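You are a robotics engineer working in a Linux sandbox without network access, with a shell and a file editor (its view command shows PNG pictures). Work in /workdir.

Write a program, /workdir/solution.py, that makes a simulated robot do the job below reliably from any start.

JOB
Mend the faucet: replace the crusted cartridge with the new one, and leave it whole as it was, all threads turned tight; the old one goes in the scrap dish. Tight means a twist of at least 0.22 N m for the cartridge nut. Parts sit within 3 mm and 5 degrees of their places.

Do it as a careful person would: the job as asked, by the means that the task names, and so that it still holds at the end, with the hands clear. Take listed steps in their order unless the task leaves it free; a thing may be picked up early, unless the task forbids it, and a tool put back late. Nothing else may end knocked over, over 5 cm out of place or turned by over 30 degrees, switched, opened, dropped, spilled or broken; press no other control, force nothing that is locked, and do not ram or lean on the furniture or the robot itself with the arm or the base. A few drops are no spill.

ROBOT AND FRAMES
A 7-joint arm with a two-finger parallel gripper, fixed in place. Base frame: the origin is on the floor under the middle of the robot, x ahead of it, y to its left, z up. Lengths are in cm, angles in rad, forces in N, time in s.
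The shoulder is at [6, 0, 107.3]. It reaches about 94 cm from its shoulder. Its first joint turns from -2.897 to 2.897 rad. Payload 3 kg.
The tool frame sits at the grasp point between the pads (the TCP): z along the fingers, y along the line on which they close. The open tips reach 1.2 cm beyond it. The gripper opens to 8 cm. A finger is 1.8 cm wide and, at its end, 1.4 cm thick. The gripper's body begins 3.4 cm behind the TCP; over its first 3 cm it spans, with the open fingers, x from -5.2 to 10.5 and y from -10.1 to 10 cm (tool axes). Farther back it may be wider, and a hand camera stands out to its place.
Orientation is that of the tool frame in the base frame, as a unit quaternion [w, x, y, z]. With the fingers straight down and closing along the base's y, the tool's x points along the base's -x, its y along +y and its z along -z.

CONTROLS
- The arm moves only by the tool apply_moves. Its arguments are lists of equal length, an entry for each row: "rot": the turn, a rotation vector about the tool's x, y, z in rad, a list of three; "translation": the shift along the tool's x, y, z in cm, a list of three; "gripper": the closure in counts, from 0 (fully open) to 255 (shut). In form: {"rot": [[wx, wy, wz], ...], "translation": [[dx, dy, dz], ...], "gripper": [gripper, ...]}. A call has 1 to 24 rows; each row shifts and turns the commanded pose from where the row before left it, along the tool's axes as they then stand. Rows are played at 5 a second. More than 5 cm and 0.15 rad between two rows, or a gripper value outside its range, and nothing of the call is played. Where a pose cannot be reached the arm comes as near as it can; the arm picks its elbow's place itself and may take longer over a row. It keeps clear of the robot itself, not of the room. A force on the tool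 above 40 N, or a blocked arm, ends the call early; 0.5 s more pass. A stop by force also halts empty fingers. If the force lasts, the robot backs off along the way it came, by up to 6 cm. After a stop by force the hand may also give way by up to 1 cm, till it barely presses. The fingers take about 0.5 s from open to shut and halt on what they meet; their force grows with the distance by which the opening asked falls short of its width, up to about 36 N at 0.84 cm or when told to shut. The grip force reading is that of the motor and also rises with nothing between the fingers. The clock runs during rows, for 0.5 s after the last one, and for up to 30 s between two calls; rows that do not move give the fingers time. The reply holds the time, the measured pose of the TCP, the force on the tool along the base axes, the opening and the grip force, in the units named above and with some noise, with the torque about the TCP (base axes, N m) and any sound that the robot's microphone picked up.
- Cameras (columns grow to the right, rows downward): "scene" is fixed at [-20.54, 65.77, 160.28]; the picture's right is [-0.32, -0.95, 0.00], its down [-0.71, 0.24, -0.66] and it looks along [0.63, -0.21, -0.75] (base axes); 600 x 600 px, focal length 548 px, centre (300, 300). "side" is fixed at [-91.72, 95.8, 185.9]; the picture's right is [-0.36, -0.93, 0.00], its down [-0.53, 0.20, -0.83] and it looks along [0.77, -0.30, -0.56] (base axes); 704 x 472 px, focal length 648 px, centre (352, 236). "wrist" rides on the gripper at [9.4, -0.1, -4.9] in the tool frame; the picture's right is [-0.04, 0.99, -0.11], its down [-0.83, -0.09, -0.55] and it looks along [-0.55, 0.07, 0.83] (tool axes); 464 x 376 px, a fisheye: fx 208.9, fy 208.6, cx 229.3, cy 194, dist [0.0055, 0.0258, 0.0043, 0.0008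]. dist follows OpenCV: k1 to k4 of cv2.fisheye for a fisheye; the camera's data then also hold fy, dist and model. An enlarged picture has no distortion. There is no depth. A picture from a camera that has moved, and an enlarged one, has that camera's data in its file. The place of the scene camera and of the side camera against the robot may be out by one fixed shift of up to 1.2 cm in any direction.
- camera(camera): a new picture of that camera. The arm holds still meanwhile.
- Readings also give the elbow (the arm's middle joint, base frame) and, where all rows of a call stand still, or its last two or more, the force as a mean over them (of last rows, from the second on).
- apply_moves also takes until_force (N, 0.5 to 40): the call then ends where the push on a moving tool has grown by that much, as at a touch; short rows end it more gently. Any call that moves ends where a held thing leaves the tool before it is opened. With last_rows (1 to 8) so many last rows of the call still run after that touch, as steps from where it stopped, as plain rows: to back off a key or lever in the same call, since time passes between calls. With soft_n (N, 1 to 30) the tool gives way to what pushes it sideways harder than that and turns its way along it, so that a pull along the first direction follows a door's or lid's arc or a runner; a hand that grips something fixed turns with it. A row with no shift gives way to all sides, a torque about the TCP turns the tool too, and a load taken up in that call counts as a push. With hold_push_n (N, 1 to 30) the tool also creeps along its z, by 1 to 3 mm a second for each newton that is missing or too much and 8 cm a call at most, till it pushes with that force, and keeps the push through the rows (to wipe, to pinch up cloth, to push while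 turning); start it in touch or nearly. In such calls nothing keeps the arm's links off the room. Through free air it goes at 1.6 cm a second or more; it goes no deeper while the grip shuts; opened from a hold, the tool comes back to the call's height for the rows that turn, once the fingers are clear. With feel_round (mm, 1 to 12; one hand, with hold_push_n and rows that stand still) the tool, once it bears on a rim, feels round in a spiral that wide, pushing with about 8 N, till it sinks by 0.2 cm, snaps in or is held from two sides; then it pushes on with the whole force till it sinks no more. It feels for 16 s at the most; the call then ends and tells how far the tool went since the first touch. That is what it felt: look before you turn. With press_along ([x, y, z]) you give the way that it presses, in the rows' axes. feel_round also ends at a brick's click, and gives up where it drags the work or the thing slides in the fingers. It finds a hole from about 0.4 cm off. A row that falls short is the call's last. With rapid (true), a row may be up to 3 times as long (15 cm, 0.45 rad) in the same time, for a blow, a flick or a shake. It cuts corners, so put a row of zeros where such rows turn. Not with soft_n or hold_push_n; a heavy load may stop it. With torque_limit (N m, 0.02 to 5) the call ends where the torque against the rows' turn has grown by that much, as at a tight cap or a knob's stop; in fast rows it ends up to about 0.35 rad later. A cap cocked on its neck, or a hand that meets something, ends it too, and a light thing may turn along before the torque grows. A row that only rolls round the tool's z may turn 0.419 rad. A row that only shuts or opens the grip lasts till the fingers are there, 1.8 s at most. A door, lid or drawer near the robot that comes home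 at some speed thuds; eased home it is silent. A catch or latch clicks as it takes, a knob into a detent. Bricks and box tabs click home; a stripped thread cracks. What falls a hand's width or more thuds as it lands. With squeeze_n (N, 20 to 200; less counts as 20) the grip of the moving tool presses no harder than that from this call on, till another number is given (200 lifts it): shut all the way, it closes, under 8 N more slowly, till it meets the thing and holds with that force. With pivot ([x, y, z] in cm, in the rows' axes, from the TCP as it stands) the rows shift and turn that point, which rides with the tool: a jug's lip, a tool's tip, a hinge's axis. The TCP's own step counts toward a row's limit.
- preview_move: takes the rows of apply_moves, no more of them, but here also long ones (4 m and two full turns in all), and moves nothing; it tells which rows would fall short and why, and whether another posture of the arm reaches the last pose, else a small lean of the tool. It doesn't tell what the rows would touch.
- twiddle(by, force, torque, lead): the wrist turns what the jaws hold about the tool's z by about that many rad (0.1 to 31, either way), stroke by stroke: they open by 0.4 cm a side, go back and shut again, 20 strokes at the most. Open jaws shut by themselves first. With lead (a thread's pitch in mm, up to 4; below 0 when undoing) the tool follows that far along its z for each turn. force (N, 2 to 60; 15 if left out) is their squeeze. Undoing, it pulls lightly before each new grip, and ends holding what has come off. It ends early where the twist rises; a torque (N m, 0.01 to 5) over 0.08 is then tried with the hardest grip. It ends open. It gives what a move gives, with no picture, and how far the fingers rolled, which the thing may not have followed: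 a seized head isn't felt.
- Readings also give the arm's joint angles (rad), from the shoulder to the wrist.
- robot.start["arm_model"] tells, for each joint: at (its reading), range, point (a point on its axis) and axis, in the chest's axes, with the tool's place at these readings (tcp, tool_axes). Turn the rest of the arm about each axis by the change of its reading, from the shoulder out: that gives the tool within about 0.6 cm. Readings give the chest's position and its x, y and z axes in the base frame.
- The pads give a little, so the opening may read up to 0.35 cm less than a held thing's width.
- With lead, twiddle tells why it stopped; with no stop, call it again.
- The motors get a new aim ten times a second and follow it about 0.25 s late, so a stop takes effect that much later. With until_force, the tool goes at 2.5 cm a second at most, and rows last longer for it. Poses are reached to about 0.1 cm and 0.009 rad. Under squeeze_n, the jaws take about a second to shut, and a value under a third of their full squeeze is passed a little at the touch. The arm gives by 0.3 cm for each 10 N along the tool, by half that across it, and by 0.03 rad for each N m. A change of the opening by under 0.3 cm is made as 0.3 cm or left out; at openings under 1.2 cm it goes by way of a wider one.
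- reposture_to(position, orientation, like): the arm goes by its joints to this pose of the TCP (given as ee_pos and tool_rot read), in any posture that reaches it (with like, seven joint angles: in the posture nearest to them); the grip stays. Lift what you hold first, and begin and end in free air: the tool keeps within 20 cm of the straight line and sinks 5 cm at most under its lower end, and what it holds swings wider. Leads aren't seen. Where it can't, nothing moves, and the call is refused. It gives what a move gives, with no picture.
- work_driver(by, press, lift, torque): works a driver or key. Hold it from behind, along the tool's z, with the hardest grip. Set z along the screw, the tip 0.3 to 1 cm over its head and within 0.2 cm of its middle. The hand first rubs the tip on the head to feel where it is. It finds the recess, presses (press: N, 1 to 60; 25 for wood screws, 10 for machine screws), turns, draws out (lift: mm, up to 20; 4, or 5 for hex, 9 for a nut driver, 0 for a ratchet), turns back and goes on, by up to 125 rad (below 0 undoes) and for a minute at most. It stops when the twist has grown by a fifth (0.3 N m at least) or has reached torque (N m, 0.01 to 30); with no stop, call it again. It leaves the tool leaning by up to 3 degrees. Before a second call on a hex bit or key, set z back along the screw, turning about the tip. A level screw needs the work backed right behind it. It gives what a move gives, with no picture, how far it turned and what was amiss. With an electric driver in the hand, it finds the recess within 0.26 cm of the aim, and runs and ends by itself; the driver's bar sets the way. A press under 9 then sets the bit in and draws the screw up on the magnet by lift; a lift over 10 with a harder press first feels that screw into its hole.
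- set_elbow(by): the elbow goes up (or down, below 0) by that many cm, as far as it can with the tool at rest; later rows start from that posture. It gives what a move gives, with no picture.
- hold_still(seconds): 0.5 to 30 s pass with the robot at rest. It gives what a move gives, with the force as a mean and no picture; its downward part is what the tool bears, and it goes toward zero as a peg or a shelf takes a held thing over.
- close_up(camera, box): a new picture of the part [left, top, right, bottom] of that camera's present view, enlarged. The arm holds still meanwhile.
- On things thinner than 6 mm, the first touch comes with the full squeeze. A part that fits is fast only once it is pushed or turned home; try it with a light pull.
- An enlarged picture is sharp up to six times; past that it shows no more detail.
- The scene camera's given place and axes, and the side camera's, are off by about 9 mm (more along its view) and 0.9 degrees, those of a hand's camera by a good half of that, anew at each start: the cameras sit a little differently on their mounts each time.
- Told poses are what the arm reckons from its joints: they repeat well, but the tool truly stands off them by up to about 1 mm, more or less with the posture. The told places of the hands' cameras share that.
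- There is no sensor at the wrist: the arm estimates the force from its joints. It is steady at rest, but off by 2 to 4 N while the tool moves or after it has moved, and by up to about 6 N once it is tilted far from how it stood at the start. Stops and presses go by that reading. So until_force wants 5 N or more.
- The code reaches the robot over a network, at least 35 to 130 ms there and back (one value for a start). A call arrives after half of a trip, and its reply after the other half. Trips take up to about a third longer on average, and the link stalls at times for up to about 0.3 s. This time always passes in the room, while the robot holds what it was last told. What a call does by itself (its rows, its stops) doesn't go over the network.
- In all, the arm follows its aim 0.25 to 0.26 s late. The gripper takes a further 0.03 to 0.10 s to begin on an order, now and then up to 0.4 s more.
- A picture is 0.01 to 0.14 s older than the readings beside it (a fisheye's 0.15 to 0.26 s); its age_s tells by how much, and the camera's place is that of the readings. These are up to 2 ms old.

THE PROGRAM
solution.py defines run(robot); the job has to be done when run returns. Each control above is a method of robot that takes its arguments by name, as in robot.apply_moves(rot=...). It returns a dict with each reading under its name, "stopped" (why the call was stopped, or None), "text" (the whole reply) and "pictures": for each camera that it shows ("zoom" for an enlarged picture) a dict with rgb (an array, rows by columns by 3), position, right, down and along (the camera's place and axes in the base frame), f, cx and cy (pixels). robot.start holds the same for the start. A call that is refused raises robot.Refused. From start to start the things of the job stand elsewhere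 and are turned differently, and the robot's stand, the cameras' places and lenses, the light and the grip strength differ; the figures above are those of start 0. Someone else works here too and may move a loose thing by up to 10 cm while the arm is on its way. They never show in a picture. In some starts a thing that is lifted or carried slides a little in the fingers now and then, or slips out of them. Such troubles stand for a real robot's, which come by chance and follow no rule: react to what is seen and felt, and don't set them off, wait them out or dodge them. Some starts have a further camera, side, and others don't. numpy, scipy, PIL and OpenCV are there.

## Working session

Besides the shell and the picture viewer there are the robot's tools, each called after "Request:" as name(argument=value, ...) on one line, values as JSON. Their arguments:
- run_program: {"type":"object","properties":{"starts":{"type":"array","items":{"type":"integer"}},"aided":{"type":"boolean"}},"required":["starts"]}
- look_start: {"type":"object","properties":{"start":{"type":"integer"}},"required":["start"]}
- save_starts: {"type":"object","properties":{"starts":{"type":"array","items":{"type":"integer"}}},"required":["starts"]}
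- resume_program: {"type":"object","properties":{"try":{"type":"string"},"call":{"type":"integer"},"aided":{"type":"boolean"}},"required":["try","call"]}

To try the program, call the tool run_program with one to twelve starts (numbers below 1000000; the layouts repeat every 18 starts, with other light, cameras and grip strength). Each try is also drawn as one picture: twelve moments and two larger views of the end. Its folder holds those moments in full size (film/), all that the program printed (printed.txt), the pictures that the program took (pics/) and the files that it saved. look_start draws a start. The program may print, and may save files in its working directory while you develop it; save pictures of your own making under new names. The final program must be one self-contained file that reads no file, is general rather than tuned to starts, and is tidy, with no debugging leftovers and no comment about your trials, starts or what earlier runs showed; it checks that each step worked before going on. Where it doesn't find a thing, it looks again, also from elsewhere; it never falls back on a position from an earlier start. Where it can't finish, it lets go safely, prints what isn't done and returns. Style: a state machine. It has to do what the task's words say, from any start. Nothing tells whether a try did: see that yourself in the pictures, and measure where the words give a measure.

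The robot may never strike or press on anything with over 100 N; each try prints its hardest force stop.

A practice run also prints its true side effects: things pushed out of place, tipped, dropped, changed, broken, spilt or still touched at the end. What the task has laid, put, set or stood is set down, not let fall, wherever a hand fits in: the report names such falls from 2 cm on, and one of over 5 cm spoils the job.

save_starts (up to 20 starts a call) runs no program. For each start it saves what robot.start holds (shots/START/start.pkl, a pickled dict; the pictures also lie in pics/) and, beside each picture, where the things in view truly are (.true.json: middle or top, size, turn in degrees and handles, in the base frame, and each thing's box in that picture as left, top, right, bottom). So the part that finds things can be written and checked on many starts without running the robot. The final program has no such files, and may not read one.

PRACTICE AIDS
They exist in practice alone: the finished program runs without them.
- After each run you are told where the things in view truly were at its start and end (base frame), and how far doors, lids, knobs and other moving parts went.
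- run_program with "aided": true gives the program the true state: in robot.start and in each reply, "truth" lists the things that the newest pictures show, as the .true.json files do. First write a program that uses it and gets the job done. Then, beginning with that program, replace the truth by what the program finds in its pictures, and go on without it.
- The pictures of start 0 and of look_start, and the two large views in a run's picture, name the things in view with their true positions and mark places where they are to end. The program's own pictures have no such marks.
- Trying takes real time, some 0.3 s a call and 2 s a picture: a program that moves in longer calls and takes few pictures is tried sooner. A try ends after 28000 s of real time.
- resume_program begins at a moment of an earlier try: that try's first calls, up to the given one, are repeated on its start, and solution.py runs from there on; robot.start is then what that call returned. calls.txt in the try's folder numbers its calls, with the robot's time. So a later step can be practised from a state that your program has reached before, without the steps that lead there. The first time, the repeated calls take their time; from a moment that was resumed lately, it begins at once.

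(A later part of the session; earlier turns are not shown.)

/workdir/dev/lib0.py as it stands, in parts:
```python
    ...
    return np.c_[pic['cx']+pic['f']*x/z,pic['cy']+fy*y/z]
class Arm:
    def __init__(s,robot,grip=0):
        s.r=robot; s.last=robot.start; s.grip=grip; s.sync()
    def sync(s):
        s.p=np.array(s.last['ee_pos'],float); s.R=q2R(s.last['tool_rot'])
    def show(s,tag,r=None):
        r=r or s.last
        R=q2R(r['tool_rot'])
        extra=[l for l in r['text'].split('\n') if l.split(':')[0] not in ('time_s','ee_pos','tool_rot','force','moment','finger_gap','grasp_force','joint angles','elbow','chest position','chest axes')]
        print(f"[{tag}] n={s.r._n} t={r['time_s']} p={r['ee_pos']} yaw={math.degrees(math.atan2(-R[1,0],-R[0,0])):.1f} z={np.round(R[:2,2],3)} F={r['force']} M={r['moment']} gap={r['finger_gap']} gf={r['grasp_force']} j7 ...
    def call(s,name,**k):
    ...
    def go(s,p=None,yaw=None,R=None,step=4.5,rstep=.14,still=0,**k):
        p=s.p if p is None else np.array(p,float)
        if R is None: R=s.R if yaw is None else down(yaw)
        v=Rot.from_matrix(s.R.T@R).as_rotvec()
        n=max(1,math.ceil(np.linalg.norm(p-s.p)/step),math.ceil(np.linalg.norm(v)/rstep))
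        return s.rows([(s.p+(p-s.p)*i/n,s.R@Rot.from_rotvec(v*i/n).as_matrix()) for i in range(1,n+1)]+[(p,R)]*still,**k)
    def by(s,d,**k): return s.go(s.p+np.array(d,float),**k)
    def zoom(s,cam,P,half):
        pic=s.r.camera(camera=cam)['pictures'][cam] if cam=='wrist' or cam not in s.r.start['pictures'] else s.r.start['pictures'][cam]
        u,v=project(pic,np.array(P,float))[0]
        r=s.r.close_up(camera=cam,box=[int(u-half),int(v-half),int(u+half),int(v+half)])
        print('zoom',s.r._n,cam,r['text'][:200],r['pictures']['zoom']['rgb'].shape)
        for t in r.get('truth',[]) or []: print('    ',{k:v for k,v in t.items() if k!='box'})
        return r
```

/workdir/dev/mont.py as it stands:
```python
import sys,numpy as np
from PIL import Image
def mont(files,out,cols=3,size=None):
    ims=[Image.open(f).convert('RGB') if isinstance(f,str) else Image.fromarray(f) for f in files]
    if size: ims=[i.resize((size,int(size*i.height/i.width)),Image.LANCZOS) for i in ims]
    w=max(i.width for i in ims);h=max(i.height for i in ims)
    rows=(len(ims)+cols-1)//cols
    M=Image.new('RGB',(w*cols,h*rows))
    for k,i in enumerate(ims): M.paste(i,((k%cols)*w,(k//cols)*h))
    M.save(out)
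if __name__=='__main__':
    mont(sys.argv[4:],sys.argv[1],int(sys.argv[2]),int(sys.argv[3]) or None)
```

```bash
cd /workdir; cat runs/003*/printed.txt; ls runs/003*/pics
```

```text
[mv] n=2 t=3.1 p=[35.91, 55.17, 101.54] yaw=-42.8 z=[-0.001 -0.002] F=[0.0, -2.5, -0.2] M=[0.17, 0.15, -0.07] gap=8.0 gf=0.1 j7=1.983 stop=None ["joints allow a turn about the tool's z of: [0.175, -6.109]"]
time_s: 3.1
ee_pos: [35.91, 55.17, 101.54]
tool_rot: [0.0, 0.365, 0.931, -0.001]
force: [0.0, -2.5, -0.2]
moment: [0.17, 0.15, -0.07]
finger_gap: 8.0
grasp_force: 0.1
joint angles: [0.478, 0.358, 0.66, 1.824, -0.25, 1.045, 1.983]
elbow: [18.9, 12.41, 134.6]
joints allow a turn about the tool's z of: [0.175, -6.109]
chest position: [0.02, 0.0, 107.28]
chest axes: [[1.0, 0.0001, 0.0], [-0.0001, 1.0, 0.0], [0.0, 0.0, 1.0]] dict_keys([]) dict_keys(['stopped', 'text', 'time_s', 'ee_pos', 'tool_rot', 'force', 'moment', 'finger_gap', 'grasp_force', 'joint angles', 'elbow', "joints allow a turn about the tool's z of", 'chest position', 'chest axes', 'truth', 'pictures'])
[mv] n=3 t=4.2 p=[35.95, 55.1, 91.5] yaw=-42.7 z=[-0.002  0.001] F=[-0.1, -0.2, 1.6] M=[-0.02, 0.0, 0.0] gap=8.0 gf=0.1 j7=2.046 stop=None ["joints allow a turn about the tool's z of: [0.175, -6.109]"]
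zoom 5 wrist 3.48 times; it has an f, cx and cy of its own (464, 464, 3)
     {'name': 'new cartridge', 'centre': [33.5, 69.1, 77.1], 'size': [3.3, 3.6, 6.5], 'yaw': -175.0, 'tilt': 0, 'foot_top_z': [73.8, 80.3]}
     {'name': 'faucet shroud', 'centre': [36.0, 55.1, 81.9], 'size': [5.5, 5.5, 3.4], 'yaw': -43.0, 'tilt': 0, 'foot_top_z': [80.2, 83.6]}
     {'name': 'faucet lever', 'centre': [38.6, 52.7, 85.2], 'size': [11.1, 4.0, 2.7], 'yaw': -43.0, 'tilt': 0, 'foot_top_z': [83.8, 86.5]}
     {'name': 'faucet scrap', 'top': [41.8, 30.5, 74.2], 'size': [11.2, 8.3], 'yaw': -30.0}
     {'name': 'leaflet', 'centre': [44.0, 80.9, 87.2], 'size': [42.4, 19.4, 26.8], 'yaw': -47.0, 'tilt': 0, 'foot_top_z': [73.8, 100.6]}
     {'name': 'scrap dish', 'centre': [41.8, 30.5, 75.2], 'size': [12.6, 9.7, 2.8], 'yaw': -30.0, 'tilt': 0, 'foot_top_z': [73.8, 76.6]}
[mv] n=6 t=5.7 p=[36.06, 55.14, 85.26] yaw=-42.7 z=[-0.002  0.001] F=[-1.9, -2.5, -0.4] M=[0.19, -0.15, -0.01] gap=8.0 gf=0.0 j7=1.969 stop=None ["joints allow a turn about the tool's z of: [0.873, -6.109]"]
[mv] n=7 t=7.4 p=[36.02, 55.12, 85.24] yaw=-42.7 z=[-0.002  0.001] F=[-0.9, -2.0, -0.3] M=[0.18, 0.05, 0.0] gap=4.0 gf=36.0 j7=1.97 stop=None ['mean force: [-1.04, -2.4, -0.35]', "joints allow a turn about the tool's z of: [0.873, -6.109]"]
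[mv] n=8 t=8.6 p=[36.02, 55.12, 85.24] yaw=-42.7 z=[-0.002  0.001] F=[0.2, -0.6, -8.4] M=[0.21, 0.01, -0.04] gap=4.0 gf=36.2 j7=1.97 stop=None ["joints allow a turn about the tool's z of: [0.873, -6.109]"]
[mv] n=9 t=9.7 p=[36.02, 55.12, 85.24] yaw=-42.7 z=[-0.002  0.001] F=[0.7, 0.2, -16.5] M=[0.24, 0.01, -0.01] gap=4.0 gf=35.9 j7=1.97 stop=None ["joints allow a turn about the tool's z of: [0.873, -6.109]"]
[mv] n=10 t=10.9 p=[36.06, 55.18, 86.3] yaw=-42.7 z=[0.001 0.002] F=[1.6, -0.6, 0.5] M=[0.27, -0.11, 0.01] gap=4.0 gf=36.0 j7=1.963 stop=None ["joints allow a turn about the tool's z of: [0.873, -6.109]", 'heard: pop']
[mv] n=11 t=12.0 p=[35.99, 55.14, 86.48] yaw=-42.7 z=[-0.003 -0.001] F=[-0.3, -1.6, -0.4] M=[0.09, -0.18, -0.07] gap=4.0 gf=35.9 j7=1.963 stop=None ["joints allow a turn about the tool's z of: [0.873, -6.109]"]
[mv] n=12 t=13.2 p=[36.01, 55.14, 86.77] yaw=-42.7 z=[-0.003 -0.001] F=[0.1, -2.5, -0.7] M=[0.33, -0.06, -0.03] gap=4.0 gf=36.0 j7=1.962 stop=None ["joints allow a turn about the tool's z of: [0.873, -6.109]"]
[mv] n=13 t=14.3 p=[36.03, 55.14, 87.07] yaw=-42.7 z=[-0.002  0.001] F=[0.1, -3.7, -2.1] M=[0.46, -0.1, 0.01] gap=4.0 gf=36.0 j7=1.96 stop=None ["joints allow a turn about the tool's z of: [0.873, -6.109]"]
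[mv] n=14 t=15.5 p=[36.01, 55.08, 91.41] yaw=-42.7 z=[-0.001  0.003] F=[0.4, -3.1, -0.5] M=[0.41, 0.26, -0.14] gap=0.0 gf=18.0 j7=1.937 stop=stopped in row 5: the held thing left the tool; the commanded pose is now the measured one ["joints allow a turn about the tool's z of: [0.175, -6.109]", 'stopped in row 5: the held thing left the tool; the commanded pose is now the measured one']
zoom 15 scene 7.50 times; it has an f, cx and cy of its own (600, 600, 3)
     {'name': 'new cartridge', 'centre': [33.5, 69.1, 77.1], 'size': [3.3, 3.6, 6.5], 'yaw': -175.0, 'tilt': 0, 'foot_top_z': [73.8, 80.3]}
     {'name': 'cartridge nut', 'centre': [36.0, 55.1, 82.1], 'size': [4.9, 4.9, 2.3], 'yaw': -140.0, 'tilt': 0, 'foot_top_z': [80.9, 83.2]}
     {'name': 'faucet shroud', 'centre': [36.0, 55.1, 81.9], 'size': [5.5, 5.5, 3.4], 'yaw': -43.0, 'tilt': 0, 'foot_top_z': [80.2, 83.6]}
     {'name': 'faucet lever', 'centre': [38.3, 53.0, 83.4], 'size': [11.1, 4.0, 2.7], 'yaw': -43.0, 'tilt': 52, 'foot_top_z': [78.1, 88.6]}
     {'name': 'crusted cartridge', 'centre': [35.8, 55.1, 82.5], 'size': [3.3, 3.6, 6.5], 'yaw': -43.0, 'tilt': 2, 'foot_top_z': [79.2, 85.8]}
     {'name': 'faucet scrap', 'top': [41.8, 30.5, 74.2], 'size': [11.2, 8.3], 'yaw': -30.0}
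     {'name': 'leaflet', 'centre': [44.0, 80.9, 87.2], 'size': [42.4, 19.4, 26.8], 'yaw': -47.0, 'tilt': 0, 'foot_top_z': [73.8, 100.6]}
     {'name': 'scrap dish', 'centre': [41.8, 30.5, 75.2], 'size': [12.6, 9.7, 2.8], 'yaw': -30.0, 'tilt': 0, 'foot_top_z': [73.8, 76.6]}
zoom 17 wrist 3.60 times; it has an f, cx and cy of its own (464, 464, 3)
     {'name': 'new cartridge', 'centre': [33.5, 69.1, 77.1], 'size': [3.3, 3.6, 6.5], 'yaw': -175.0, 'tilt': 0, 'foot_top_z': [73.8, 80.3]}
     {'name': 'cartridge nut', 'centre': [36.0, 55.1, 82.1], 'size': [4.9, 4.9, 2.3], 'yaw': -140.0, 'tilt': 0, 'foot_top_z': [80.9, 83.2]}
     {'name': 'faucet shroud', 'centre': [36.0, 55.1, 81.9], 'size': [5.5, 5.5, 3.4], 'yaw': -43.0, 'tilt': 0, 'foot_top_z': [80.2, 83.6]}
     {'name': 'faucet lever', 'centre': [38.3, 53.0, 83.4], 'size': [11.1, 4.0, 2.7], 'yaw': -43.0, 'tilt': 52, 'foot_top_z': [78.1, 88.6]}
     {'name': 'crusted cartridge', 'centre': [35.8, 55.1, 82.5], 'size': [3.3, 3.6, 6.5], 'yaw': -43.0, 'tilt': 2, 'foot_top_z': [79.2, 85.8]}
     {'name': 'faucet scrap', 'top': [41.8, 30.5, 74.2], 'size': [11.2, 8.3], 'yaw': -30.0}
     {'name': 'leaflet', 'centre': [44.0, 80.9, 87.2], 'size': [42.4, 19.4, 26.8], 'yaw': -47.0, 'tilt': 0, 'foot_top_z': [73.8, 100.6]}
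     {'name': 'scrap dish', 'centre': [41.8, 30.5, 75.2], 'size': [12.6, 9.7, 2.8], 'yaw': -30.0, 'tilt': 0, 'foot_top_z': [73.8, 76.6]}
[mv] n=18 t=17.0 p=[27.86, 46.27, 91.37] yaw=-42.8 z=[-0.002  0.001] F=[0.5, 0.0, -0.3] M=[-0.2, 0.22, -0.14] gap=0.0 gf=18.2 j7=1.937 stop=None ["joints allow a turn about the tool's z of: [0.175, -6.109]"]
[mv] n=19 t=18.4 p=[27.83, 46.33, 80.07] yaw=-42.8 z=[0.005 0.007] F=[0.2, -2.3, 0.4] M=[0.12, 0.35, -0.08] gap=0.0 gf=0.1 j7=1.995 stop=stopped in row 4: the force on the tool passed its limit at 239 N (the readings are from after the stop); the commanded pose is now the measured one ["joints allow a turn about the tool's z of: [0.873, -6.283]", 'stops so far: 1, the hardest at 239 N', 'stopped in row 4: the force on the tool passed its limit at 239 N (the readings are from after the stop); the commanded pose is now the measured one']
[mv] n=20 t=19.6 p=[27.81, 46.38, 80.01] yaw=-42.9 z=[0.008 0.01 ] F=[-0.9, -2.0, 0.9] M=[0.17, 0.09, -0.14] gap=0.0 gf=0.1 j7=2.002 stop=stopped in row 3: the force on the tool changed by as much as was asked; the commanded pose now lies on the row's line, as far along as the tool got ["joints allow a turn about the tool's z of: [0.873, -6.283]", 'stops so far: 1, the hardest at 239 N', "stopped in row 3: the force on the tool changed by as much as was asked; the commanded pose now lies on the row's line, as far along as the tool got"]
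[mv] n=21 t=21.1 p=[27.76, 46.33, 80.1] yaw=-42.9 z=[-0.002  0.005] F=[-2.2, -2.6, 2.0] M=[0.37, -0.13, -0.08] gap=7.97 gf=0.1 j7=1.988 stop=None ['mean force: [-1.89, -2.8, 2.04]', "joints allow a turn about the tool's z of: [0.873, -6.283]", 'stops so far: 1, the hardest at 239 N']
[mv] n=22 t=22.7 p=[28.1, 46.58, 100.0] yaw=-42.9 z=[-0.005 -0.002] F=[-1.4, -2.4, 0.6] M=[0.25, -0.19, -0.21] gap=7.97 gf=0.1 j7=1.871 stop=None ["joints allow a turn about the tool's z of: [0.175, -5.411]", 'stops so far: 1, the hardest at 239 N']
[mv] n=23 t=25.6 p=[36.16, 55.27, 91.35] yaw=47.5 z=[-0.011 -0.014] F=[-0.9, -2.5, 2.0] M=[-0.05, -0.13, -0.02] gap=7.97 gf=0.1 j7=0.342 stop=None ["joints allow a turn about the tool's z of: [1.92, -4.363]", 'stops so far: 1, the hardest at 239 N']
zoom 24 scene 6.00 times; it has an f, cx and cy of its own (600, 600, 3)
     {'name': 'new cartridge', 'centre': [33.5, 69.1, 77.1], 'size': [3.3, 3.6, 6.5], 'yaw': -175.0, 'tilt': 0, 'foot_top_z': [73.8, 80.3]}
     {'name': 'faucet shroud', 'centre': [36.0, 55.1, 81.9], 'size': [5.5, 5.5, 3.4], 'yaw': -43.0, 'tilt': 0, 'foot_top_z': [80.2, 83.6]}
     {'name': 'faucet lever', 'centre': [38.4, 53.1, 83.4], 'size': [11.1, 4.0, 2.7], 'yaw': -43.0, 'tilt': 52, 'foot_top_z': [78.1, 88.6]}
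     {'name': 'crusted cartridge', 'centre': [35.9, 55.1, 82.5], 'size': [3.3, 3.6, 6.5], 'yaw': -43.0, 'tilt': 2, 'foot_top_z': [79.2, 85.8]}
     {'name': 'faucet scrap', 'top': [41.8, 30.5, 74.2], 'size': [11.2, 8.3], 'yaw': -30.0}
     {'name': 'leaflet', 'centre': [44.0, 80.9, 87.2], 'size': [42.4, 19.4, 26.8], 'yaw': -47.0, 'tilt': 0, 'foot_top_z': [73.8, 100.6]}
     {'name': 'scrap dish', 'centre': [41.8, 30.5, 75.2], 'size': [12.6, 9.7, 2.8], 'yaw': -30.0, 'tilt': 0, 'foot_top_z': [73.8, 76.6]}
zoom 26 wrist 3.60 times; it has an f, cx and cy of its own (464, 464, 3)
     {'name': 'new cartridge', 'centre': [33.5, 69.1, 77.1], 'size': [3.3, 3.6, 6.5], 'yaw': -175.0, 'tilt': 0, 'foot_top_z': [73.8, 80.3]}
     {'name': 'cartridge nut', 'centre': [36.0, 55.1, 82.1], 'size': [4.9, 4.9, 2.3], 'yaw': -141.0, 'tilt': 0, 'foot_top_z': [80.9, 83.2]}
     {'name': 'faucet shroud', 'centre': [36.0, 55.1, 81.9], 'size': [5.5, 5.5, 3.4], 'yaw': -43.0, 'tilt': 0, 'foot_top_z': [80.2, 83.6]}
     {'name': 'faucet lever', 'centre': [38.4, 53.1, 83.4], 'size': [11.1, 4.0, 2.7], 'yaw': -43.0, 'tilt': 52, 'foot_top_z': [78.1, 88.6]}
     {'name': 'crusted cartridge', 'centre': [35.9, 55.1, 82.5], 'size': [3.3, 3.6, 6.5], 'yaw': -43.0, 'tilt': 2, 'foot_top_z': [79.2, 85.8]}
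     {'name': 'faucet scrap', 'top': [41.8, 30.5, 74.2], 'size': [11.2, 8.3], 'yaw': -30.0}
     {'name': 'leaflet', 'centre': [44.0, 80.9, 87.2], 'size': [42.4, 19.4, 26.8], 'yaw': -47.0, 'tilt': 0, 'foot_top_z': [73.8, 100.6]}
     {'name': 'scrap dish', 'centre': [41.8, 30.5, 75.2], 'size': [12.6, 9.7, 2.8], 'yaw': -30.0, 'tilt': 0, 'foot_top_z': [73.8, 76.6]}
[mv] n=27 t=27.2 p=[36.15, 55.11, 85.24] yaw=47.3 z=[-0.009 -0.015] F=[-1.4, -1.1, 0.8] M=[0.0, -0.01, -0.03] gap=7.97 gf=0.0 j7=0.358 stop=stopped in row 5: the force on the tool passed its limit at 40 N (the readings are from after the stop); the commanded pose is now the measured one ["joints allow a turn about the tool's z of: [2.443, -4.538]", 'stops so far: 2, the hardest at 239 N', 'stopped in row 5: the force on the tool passed its limit at 40 N (the readings are from after the stop); the commanded pose is now the measured one']
[mv] n=28 t=28.8 p=[37.2, 54.55, 86.13] yaw=46.9 z=[ 0.024 -0.046] F=[13.9, -16.0, 15.4] M=[-0.77, -0.84, -0.16] gap=3.89 gf=35.1 j7=0.382 stop=None ['mean force: [12.25, -14.48, 12.48]', "joints allow a turn about the tool's z of: [2.443, -4.538]", 'stops so far: 2, the hardest at 239 N']
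[mv] n=29 t=29.9 p=[37.19, 54.55, 86.13] yaw=46.8 z=[ 0.026 -0.045] F=[14.8, -14.6, 11.2] M=[-0.75, -0.89, -0.21] gap=3.89 gf=34.5 j7=0.384 stop=None ["joints allow a turn about the tool's z of: [2.443, -4.538]", 'stops so far: 2, the hardest at 239 N']
[mv] n=30 t=31.1 p=[37.17, 54.54, 86.15] yaw=46.8 z=[ 0.026 -0.045] F=[14.5, -15.6, 8.3] M=[-0.85, -0.91, -0.21] gap=3.87 gf=33.9 j7=0.384 stop=None ["joints allow a turn about the tool's z of: [2.443, -4.538]", 'stops so far: 2, the hardest at 239 N']
[mv] n=31 t=32.2 p=[37.16, 54.54, 86.18] yaw=46.8 z=[ 0.024 -0.046] F=[14.8, -14.9, 7.0] M=[-0.81, -0.89, -0.24] gap=3.86 gf=33.7 j7=0.384 stop=None ["joints allow a turn about the tool's z of: [2.443, -4.538]", 'stops so far: 2, the hardest at 239 N']
[mv] n=32 t=33.3 p=[37.14, 54.54, 86.26] yaw=46.7 z=[ 0.024 -0.046] F=[15.3, -13.7, 3.5] M=[-0.82, -0.92, -0.27] gap=3.83 gf=32.6 j7=0.386 stop=None ["joints allow a turn about the tool's z of: [2.443, -4.538]", 'stops so far: 2, the hardest at 239 N']
[mv] n=33 t=34.5 p=[37.06, 54.57, 86.48] yaw=46.8 z=[ 0.016 -0.041] F=[13.6, -12.8, 2.8] M=[-0.67, -0.65, -0.18] gap=3.74 gf=29.9 j7=0.374 stop=None ["joints allow a turn about the tool's z of: [2.443, -4.538]", 'stops so far: 2, the hardest at 239 N']
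[mv] n=34 t=35.6 p=[37.05, 54.56, 86.52] yaw=46.9 z=[ 0.009 -0.035] F=[15.1, -12.9, 0.7] M=[-0.5, -0.48, -0.2] gap=3.74 gf=29.0 j7=0.367 stop=None ["joints allow a turn about the tool's z of: [2.443, -4.538]", 'stops so far: 2, the hardest at 239 N']
zoom 35 scene 7.50 times; it has an f, cx and cy of its own (600, 600, 3)
     {'name': 'new cartridge', 'centre': [33.5, 69.1, 77.1], 'size': [3.3, 3.6, 6.5], 'yaw': -175.0, 'tilt': 0, 'foot_top_z': [73.8, 80.3]}
     {'name': 'cartridge nut', 'centre': [36.0, 55.1, 82.1], 'size': [4.9, 4.9, 2.3], 'yaw': -138.0, 'tilt': 0, 'foot_top_z': [80.9, 83.2]}
     {'name': 'faucet shroud', 'centre': [36.0, 55.1, 81.9], 'size': [5.5, 5.5, 3.4], 'yaw': -43.0, 'tilt': 0, 'foot_top_z': [80.2, 83.6]}
     {'name': 'faucet lever', 'centre': [38.1, 53.2, 83.6], 'size': [11.1, 4.0, 2.7], 'yaw': -42.0, 'tilt': 59, 'foot_top_z': [78.1, 89.1]}
     {'name': 'crusted cartridge', 'centre': [35.8, 55.1, 82.5], 'size': [3.3, 3.6, 6.5], 'yaw': -43.0, 'tilt': 2, 'foot_top_z': [79.2, 85.8]}
     {'name': 'faucet scrap', 'top': [41.8, 30.5, 74.2], 'size': [11.2, 8.3], 'yaw': -30.0}
     {'name': 'leaflet', 'centre': [44.0, 80.9, 87.2], 'size': [42.4, 19.4, 26.8], 'yaw': -47.0, 'tilt': 0, 'foot_top_z': [73.8, 100.6]}
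     {'name': 'scrap dish', 'centre': [41.8, 30.5, 75.2], 'size': [12.6, 9.7, 2.8], 'yaw': -30.0, 'tilt': 0, 'foot_top_z': [73.8, 76.6]}
000_scene.json
000_scene.png
000_side.json
000_side.png
000_wrist.json
000_wrist.png
003_wrist.json
003_wrist.png
004_zoom.json
004_zoom.png
016_zoom.json
016_zoom.png
017_wrist.json
017_wrist.png
018_zoom.json
018_zoom.png
027_zoom.json
027_zoom.png
028_wrist.json
028_wrist.png
029_zoom.json
029_zoom.png
040_zoom.json
040_zoom.png
```

```bash
cd /workdir; P=runs/003_start0/pics; python3 dev/mont.py dev/a.png 3 500 $P/003_wrist.png $P/004_zoom.png $P/016_zoom.png $P/017_wrist.png $P/018_zoom.png $P/029_zoom.png; cat $P/004_zoom.json $P/003_wrist.json
```

```text
{"position": [28.96, 61.55, 96.44], "right": [0.7015, 0.7049, 0.1047], "down": [0.5523, -0.6306, 0.5453], "along": [0.4504, -0.3246, -0.8317], "f": 726.0, "cx": 274.1, "cy": 80.3, "age_s": 0.207}{"position": [28.95, 61.55, 96.44], "right": [0.7015, 0.7049, 0.1048], "down": [0.5522, -0.6306, 0.5453], "along": [0.4505, -0.3247, -0.8316], "f": 208.9, "cx": 229.3, "cy": 194.0, "fy": 208.6, "dist": [0.0055, 0.0258, 0.0043, 0.0008], "model": "fisheye", "age_s": 0.18}
```

View /workdir/dev/a.png

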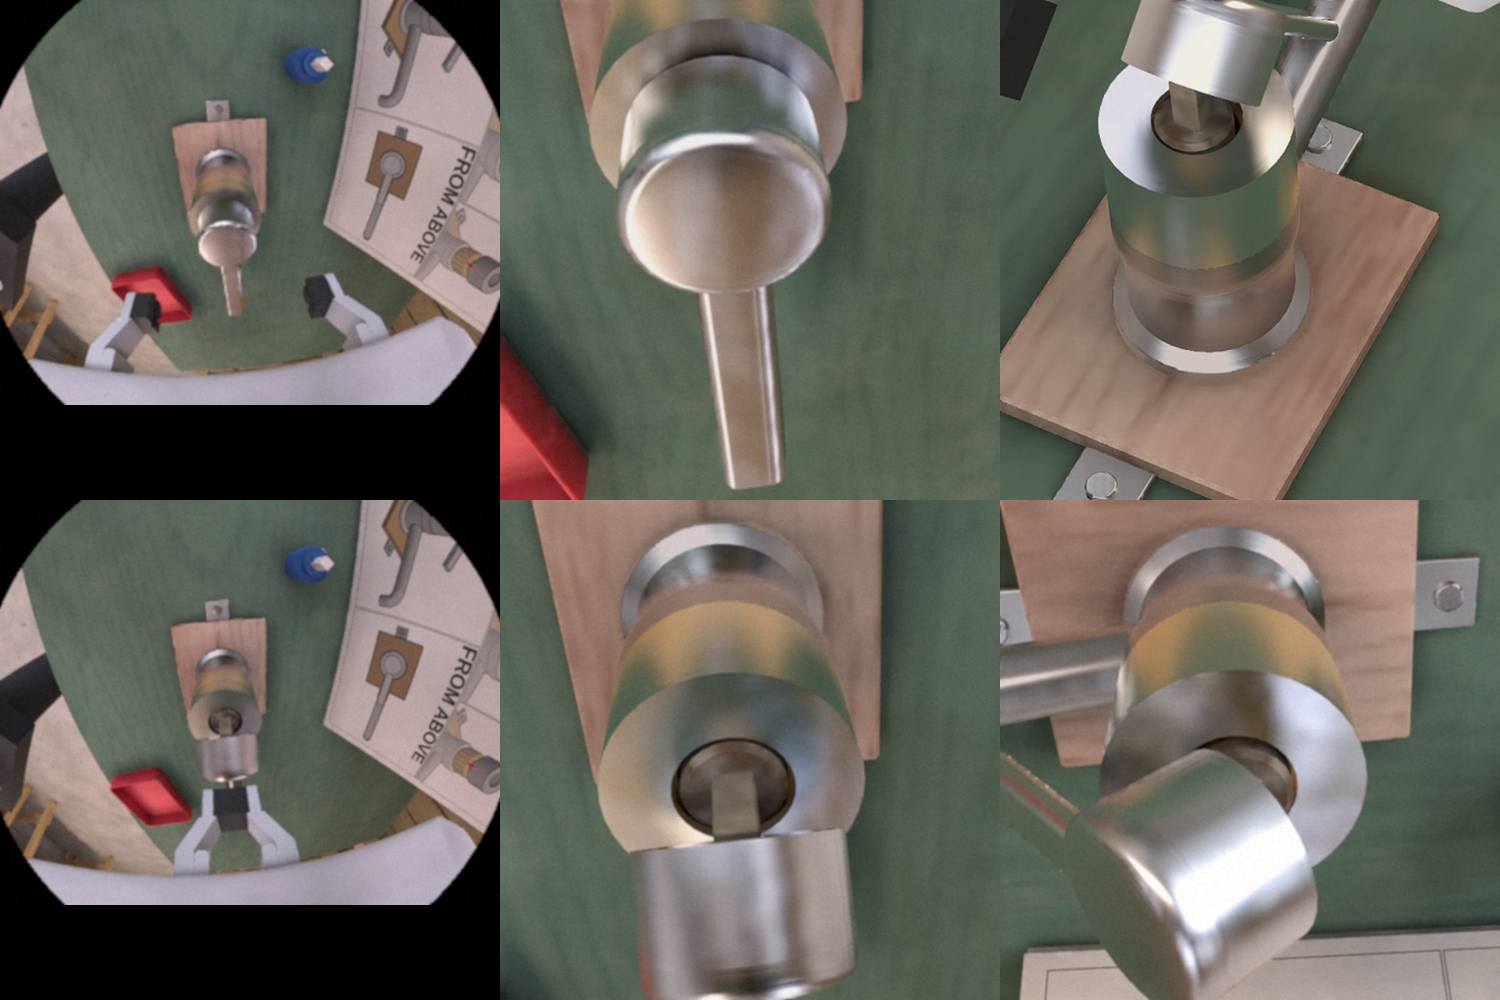

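View /workdir/runs/003_start0/film.png

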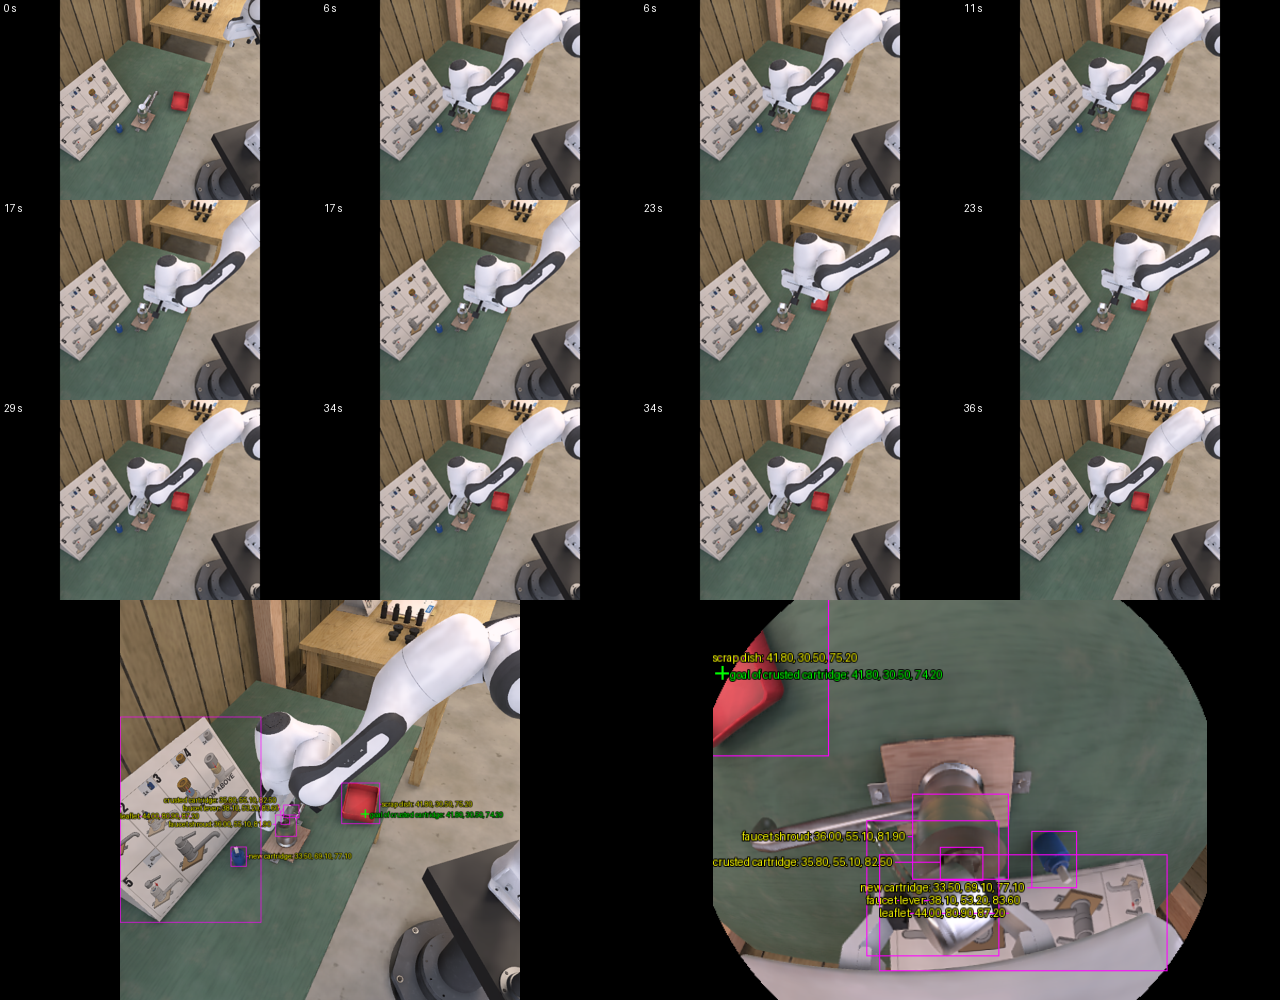

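```bash
cd /workdir; python3 - <<'E'
s=open('dev/lib0.py').read()
s=s.replace("'chest position','chest axes')]","'chest position','chest axes',\"joints allow a turn about the tool's z of\",'stops so far') and not l.startswith('stopped in')]")
s=s.replace("stop={r['stopped']}\"","stop={(r['stopped'] or '')[:90]}\"")
s=s.replace("""        for t in r.get('truth',[]) or []: print('    ',{k:v for k,v in t.items() if k!='box'})
""","")
s=s.replace("print('zoom',s.r._n,cam,r['text'][:200],r['pictures']['zoom']['rgb'].shape)","s.truth_r=r")
s+='''    def truth(s,*names):
        r=s.r.camera(camera='wrist'); T={t['name']:t for t in r['truth']}
        for n in T:
            if any(k in n for k in names): print('    ',n,[T[n].get(k) for k in ('centre','size','yaw','tilt','foot_top_z')])
        return T
'''
open('dev/lib0.py','w').write(s)
E
cat > dev/e2.py <<'E'
def run(robot):
    a=Arm(robot)
    T={t['name']:t for t in robot.start['truth']}
    c=np.array(T['faucet shroud']['centre']); yaw=math.radians(T['faucet lever']['yaw'])
    ex=np.array([math.cos(yaw),math.sin(yaw),0]); ey=np.array([-ex[1],ex[0],0])
    top=T['faucet lever']['foot_top_z'][1]; z0=T['new cartridge']['foot_top_z'][0]
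    Y=yaw+math.pi
    def at(p,z): return [p[0],p[1],z]
    def chk():
        if a.last['finger_gap']<.3: a.truth(''); raise SystemExit('lost')
    def park(d):
        a.go(at(c+d,a.p[2]),step=2); chk()
        a.go(at(a.p,z0+4),step=1); chk()
        a.by([0,0,-3],step=.15,until_force=6)
        a.go(grip=0,still=2)
        a.go(at(a.p,top+6),yaw=Y)
    a.go(at(c,top+15),yaw+math.pi/2)
    a.go(at(c,top+5),Y)
    a.go(at(c,top-1.3),Y,step=1)
    a.go(grip=255,still=2)
    a.by([0,0,2],step=.1)
    a.by([0,0,3],step=.5); chk()
    print([t for t in a.last['truth'] if 'lever' in t['name']])
    a.truth('lever','crust','nut')
    a.zoom('wrist',a.p,60)
    park(-22*ex-8*ey)
    a.truth('lever')
    a.go(at(c,top+4),Y)
    a.zoom('wrist',c,45)
    a.zoom('scene',c,40)
    a.go(at(c,c[2]+.3),step=1)
    a.go(grip=255,still=2)
    for i in range(5): a.by([0,0,.2],step=.1)
    a.truth('shroud')
    a.zoom('scene',c,40)
E
cat dev/lib0.py dev/e2.py > solution.py
```

```text
(no output)
```

Request:
run_program(starts=[16], aided=true)

```text
start 16: the program ran to its end; ended at 40 s after 28 calls; force stops 1, the hardest at 48 N; side effects: faucet shroud is still touched; picture: runs/004_start16/film.png
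truly, at the start (base frame, cm): new cartridge middle [31.4, 75.4, 76.9], turned -117.0 degrees; faucet shroud middle [34.6, 46.2, 81.9], turned -48.0 degrees; faucet lever middle [37.1, 43.5, 85.4], turned -48.0 degrees; faucet scrap top [62.2, 20.0, 73.9], turned -68.0 degrees
truly, at the end (base frame, cm): new cartridge middle [31.4, 75.4, 76.9], turned -117.0 degrees; cartridge nut middle [34.6, 46.2, 82.1], turned -166.0 degrees; faucet shroud middle [34.7, 46.3, 82.5], turned -48.0 degrees; faucet lever middle [50.3, 48.3, 74.9], turned 105.0 degrees; crusted cartridge middle [34.4, 46.1, 82.6], turned -48.0 degrees; faucet scrap top [62.2, 20.0, 73.9], turned -68.0 degrees; leaflet middle [64.6, 53.9, 86.7], turned -68.0 degrees; scrap dish middle [62.2, 20.0, 74.9], turned -68.0 degrees
, 43.4, 90.4], 'size': [11.6, 4.2, 2.8], 'yaw': -48.0, 'tilt': 0, 'foot_top_z': [89.0, 91.8]}]
     faucet lever [[37.1, 43.5, 90.4], [11.6, 4.2, 2.8], -48.0, 0, [89.0, 91.8]]
[mv] n=11 t=17.7 p=[13.98, 57.11, 90.48] yaw=132.1 z=[ 0. -0.] F=[-1.6, -2.4, -2.5] M=[0.19, -0.13, 0.07] gap=4.18 gf=44.5 j7=-0.852 stop= []
[mv] n=12 t=20.8 p=[13.93, 57.11, 77.51] yaw=132.0 z=[0.001 0.002] F=[-1.4, -2.6, 0.0] M=[0.19, -0.17, 0.15] gap=4.18 gf=45.2 j7=-0.841 stop= []
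[mv] n=13 t=25.4 p=[13.91, 57.17, 75.08] yaw=132.1 z=[0.001 0.002] F=[-1.1, -1.4, -0.6] M=[-0.06, -0.14, 0.06] gap=4.18 gf=44.3 j7=-0.834 stop=stopped in row 20: the force on the tool changed by as much as was asked; the commanded po []
[mv] n=14 t=26.7 p=[13.9, 57.18, 75.08] yaw=132.1 z=[0.001 0.002] F=[-1.4, -0.6, -1.2] M=[-0.07, -0.14, 0.07] gap=7.97 gf=0.0 j7=-0.834 stop= ['mean force: [-1.21, -0.8, -1.23]']
[mv] n=15 t=28.3 p=[13.95, 57.12, 92.77] yaw=132.0 z=[-0.003 -0.003] F=[-0.3, -1.5, -1.4] M=[0.05, 0.02, -0.08] gap=7.97 gf=0.0 j7=-0.848 stop= []
     faucet lever [[17.9, 55.7, 92.6], [11.6, 4.2, 2.8], -48.0, 1, [91.2, 94.1]]
[mv] n=17 t=30.1 p=[34.66, 46.18, 90.79] yaw=132.1 z=[-0.004 -0.   ] F=[0.4, -0.7, -2.6] M=[-0.15, 0.05, -0.13] gap=7.97 gf=0.1 j7=-1.312 stop= []
[mv] n=21 t=32.9 p=[35.31, 46.81, 84.39] yaw=132.0 z=[0.006 0.013] F=[0.9, -0.2, 0.0] M=[-0.12, 0.18, 0.17] gap=7.97 gf=0.3 j7=-1.314 stop=stopped in row 9: the force on the tool passed its limit at 48 N (the readings are from af []
[mv] n=22 t=34.3 p=[34.62, 46.25, 84.33] yaw=132.1 z=[ 0. -0.] F=[-21.1, -21.6, 9.5] M=[-0.26, 0.63, 0.12] gap=5.58 gf=45.4 j7=-1.309 stop= ['mean force: [-16.54, -17.16, 5.51]']
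[mv] n=23 t=35.5 p=[34.62, 46.25, 84.36] yaw=132.0 z=[ 0. -0.] F=[-22.2, -22.1, 1.9] M=[0.5, -0.33, -0.06] gap=5.58 gf=45.0 j7=-1.307 stop= []
[mv] n=24 t=36.6 p=[34.72, 46.36, 84.6] yaw=132.1 z=[-0.007 -0.006] F=[-16.2, -16.1, -2.7] M=[-0.14, 0.16, -0.16] gap=5.59 gf=45.0 j7=-1.311 stop= ['heard: pop']
[mv] n=25 t=37.8 p=[34.72, 46.36, 84.62] yaw=132.2 z=[-0.007 -0.006] F=[-15.5, -15.0, -6.8] M=[-0.08, 0.09, -0.11] gap=5.59 gf=44.8 j7=-1.311 stop= []
[mv] n=26 t=39.0 p=[34.7, 46.35, 84.74] yaw=132.2 z=[-0.002 -0.004] F=[-15.8, -15.0, -7.0] M=[0.0, 0.0, -0.16] gap=5.59 gf=45.4 j7=-1.309 stop= []
[mv] n=27 t=40.2 p=[34.72, 46.38, 84.97] yaw=132.2 z=[-0.003 -0.003] F=[-15.1, -15.2, -6.8] M=[-0.06, 0.11, -0.2] gap=5.59 gf=44.8 j7=-1.309 stop= []
     faucet shroud [[34.7, 46.3, 82.5], [5.7, 5.7, 3.6], -48.0, 1, [80.7, 84.4]]
```

```bash
cd /workdir; cat runs/004*/printed.txt; ls runs/004*/pics | grep png | xargs
```

```text
[mv] n=2 t=1.8 p=[34.6, 46.16, 101.81] yaw=42.1 z=[-0.003 -0.003] F=[-1.9, -1.8, -3.2] M=[0.18, -0.26, -0.06] gap=8.01 gf=0.0 j7=0.272 stop= []
[mv] n=3 t=4.8 p=[34.58, 46.21, 91.8] yaw=132.4 z=[-0.001 -0.002] F=[-0.1, -0.8, -0.9] M=[-0.01, -0.09, -0.03] gap=8.01 gf=0.1 j7=-1.311 stop= []
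[mv] n=4 t=6.7 p=[34.55, 46.21, 85.52] yaw=132.1 z=[ 0. -0.] F=[1.3, -0.7, -0.3] M=[-0.03, 0.14, 0.09] gap=8.01 gf=0.0 j7=-1.314 stop= []
[mv] n=5 t=8.1 p=[34.59, 46.24, 85.51] yaw=132.1 z=[0.001 0.002] F=[1.1, -0.8, -0.4] M=[-0.03, 0.14, 0.07] gap=4.18 gf=45.0 j7=-1.314 stop= ['mean force: [1.37, -0.52, -0.43]']
[mv] n=6 t=12.7 p=[34.57, 46.23, 87.53] yaw=132.1 z=[0.001 0.002] F=[-0.7, -0.7, -2.8] M=[-0.03, -0.07, -0.2] gap=4.18 gf=45.1 j7=-1.309 stop= ['heard: pop']
[mv] n=7 t=14.5 p=[34.56, 46.18, 90.54] yaw=132.1 z=[-0.002  0.001] F=[0.1, -2.1, -1.4] M=[0.18, 0.02, -0.13] gap=4.18 gf=44.9 j7=-1.304 stop= []
[{'name': 'faucet lever', 'centre': [37.1, 43.4, 90.4], 'size': [11.6, 4.2, 2.8], 'yaw': -48.0, 'tilt': 0, 'foot_top_z': [89.0, 91.8]}]
     faucet lever [[37.1, 43.5, 90.4], [11.6, 4.2, 2.8], -48.0, 0, [89.0, 91.8]]
[mv] n=11 t=17.7 p=[13.98, 57.11, 90.48] yaw=132.1 z=[ 0. -0.] F=[-1.6, -2.4, -2.5] M=[0.19, -0.13, 0.07] gap=4.18 gf=44.5 j7=-0.852 stop= []
[mv] n=12 t=20.8 p=[13.93, 57.11, 77.51] yaw=132.0 z=[0.001 0.002] F=[-1.4, -2.6, 0.0] M=[0.19, -0.17, 0.15] gap=4.18 gf=45.2 j7=-0.841 stop= []
[mv] n=13 t=25.4 p=[13.91, 57.17, 75.08] yaw=132.1 z=[0.001 0.002] F=[-1.1, -1.4, -0.6] M=[-0.06, -0.14, 0.06] gap=4.18 gf=44.3 j7=-0.834 stop=stopped in row 20: the force on the tool changed by as much as was asked; the commanded po []
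[mv] n=14 t=26.7 p=[13.9, 57.18, 75.08] yaw=132.1 z=[0.001 0.002] F=[-1.4, -0.6, -1.2] M=[-0.07, -0.14, 0.07] gap=7.97 gf=0.0 j7=-0.834 stop= ['mean force: [-1.21, -0.8, -1.23]']
[mv] n=15 t=28.3 p=[13.95, 57.12, 92.77] yaw=132.0 z=[-0.003 -0.003] F=[-0.3, -1.5, -1.4] M=[0.05, 0.02, -0.08] gap=7.97 gf=0.0 j7=-0.848 stop= []
     faucet lever [[17.9, 55.7, 92.6], [11.6, 4.2, 2.8], -48.0, 1, [91.2, 94.1]]
[mv] n=17 t=30.1 p=[34.66, 46.18, 90.79] yaw=132.1 z=[-0.004 -0.   ] F=[0.4, -0.7, -2.6] M=[-0.15, 0.05, -0.13] gap=7.97 gf=0.1 j7=-1.312 stop= []
[mv] n=21 t=32.9 p=[35.31, 46.81, 84.39] yaw=132.0 z=[0.006 0.013] F=[0.9, -0.2, 0.0] M=[-0.12, 0.18, 0.17] gap=7.97 gf=0.3 j7=-1.314 stop=stopped in row 9: the force on the tool passed its limit at 48 N (the readings are from af []
[mv] n=22 t=34.3 p=[34.62, 46.25, 84.33] yaw=132.1 z=[ 0. -0.] F=[-21.1, -21.6, 9.5] M=[-0.26, 0.63, 0.12] gap=5.58 gf=45.4 j7=-1.309 stop= ['mean force: [-16.54, -17.16, 5.51]']
[mv] n=23 t=35.5 p=[34.62, 46.25, 84.36] yaw=132.0 z=[ 0. -0.] F=[-22.2, -22.1, 1.9] M=[0.5, -0.33, -0.06] gap=5.58 gf=45.0 j7=-1.307 stop= []
[mv] n=24 t=36.6 p=[34.72, 46.36, 84.6] yaw=132.1 z=[-0.007 -0.006] F=[-16.2, -16.1, -2.7] M=[-0.14, 0.16, -0.16] gap=5.59 gf=45.0 j7=-1.311 stop= ['heard: pop']
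[mv] n=25 t=37.8 p=[34.72, 46.36, 84.62] yaw=132.2 z=[-0.007 -0.006] F=[-15.5, -15.0, -6.8] M=[-0.08, 0.09, -0.11] gap=5.59 gf=44.8 j7=-1.311 stop= []
[mv] n=26 t=39.0 p=[34.7, 46.35, 84.74] yaw=132.2 z=[-0.002 -0.004] F=[-15.8, -15.0, -7.0] M=[0.0, 0.0, -0.16] gap=5.59 gf=45.4 j7=-1.309 stop= []
[mv] n=27 t=40.2 p=[34.72, 46.38, 84.97] yaw=132.2 z=[-0.003 -0.003] F=[-15.1, -15.2, -6.8] M=[-0.06, 0.11, -0.2] gap=5.59 gf=44.8 j7=-1.309 stop= []
     faucet shroud [[34.7, 46.3, 82.5], [5.7, 5.7, 3.6], -48.0, 1, [80.7, 84.4]]
000_scene.png 000_side.png 000_wrist.png 009_wrist.png 010_wrist.png 011_zoom.png 019_wrist.png 021_wrist.png 022_zoom.png 023_zoom.png 033_wrist.png 034_zoom.png
```

```bash
cd /workdir; P=runs/004_start16/pics; python3 dev/mont.py dev/a.png 3 500 $P/009_wrist.png $P/011_zoom.png $P/019_wrist.png $P/021_wrist.png $P/022_zoom.png $P/023_zoom.png
```

```text
(no output)
```

View /workdir/dev/a.png

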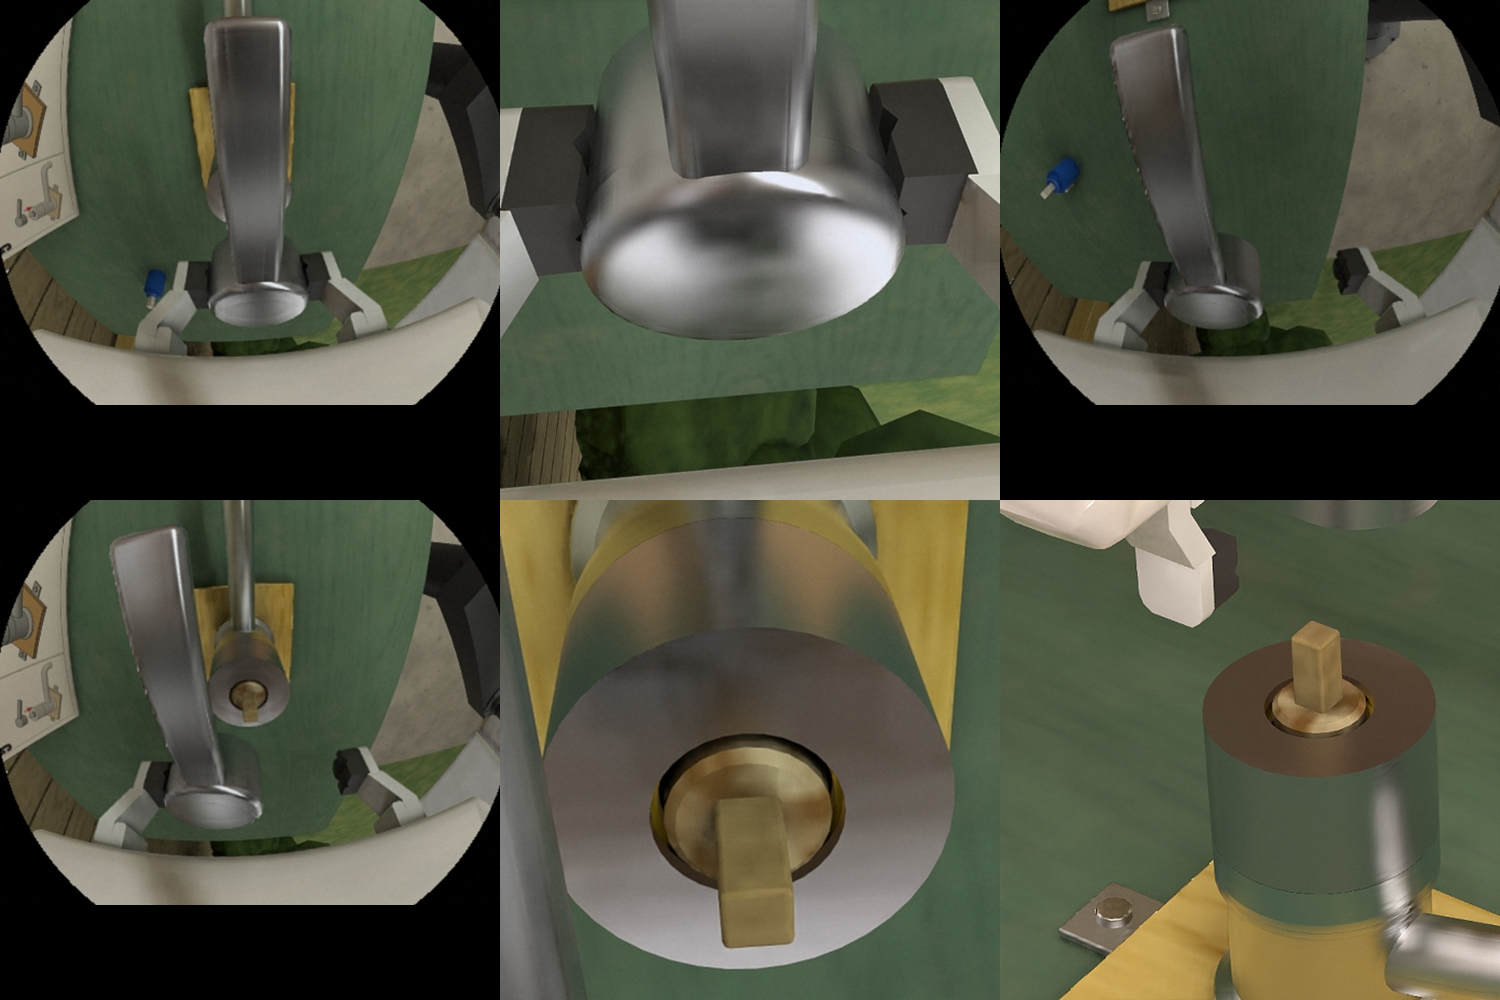

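```bash
cd /workdir; python3 - <<'E'
s=open('dev/lib0.py').read()
s=s.replace("""[:90]}",extra)""","""[:60]}",extra or '',*[(t['name'][-9:],t['centre'],t['yaw'],t['tilt']) for t in r.get('truth',[]) if any(k in t['name'] for k in s.watch)])""")
s=s.replace("class Arm:","class Arm:\n    watch=()")
s=s.replace(" M={r['moment']}"," Mz={r['moment'][2]}").replace(" j7={r['joint angles'][6]}","")
open('dev/lib0.py','w').write(s)
E
cat > dev/e3.py <<'E'
def run(robot):
    a=Arm(robot,255); a.watch=('lever',); a.truth()
    a.go(grip=255,still=2,squeeze_n=20)
    for g in (115,105,90,70,0):
        a.go(grip=g,still=1)
    a.by([0,0,.5],step=.1)
    a.by([0,0,3],step=.5)
    a.zoom('wrist',a.p+a.R[:,1]*4,25)
    a.zoom('scene',a.p,40)
    a.zoom('side',a.p,40)
E
cat dev/lib0.py dev/e3.py > solution.py; sed -n 10,14p runs/004*/calls.txt
```

```text
10 17.7 s apply_moves
11 20.8 s apply_moves
12 25.4 s apply_moves
13 26.7 s apply_moves
14 28.3 s apply_moves
```

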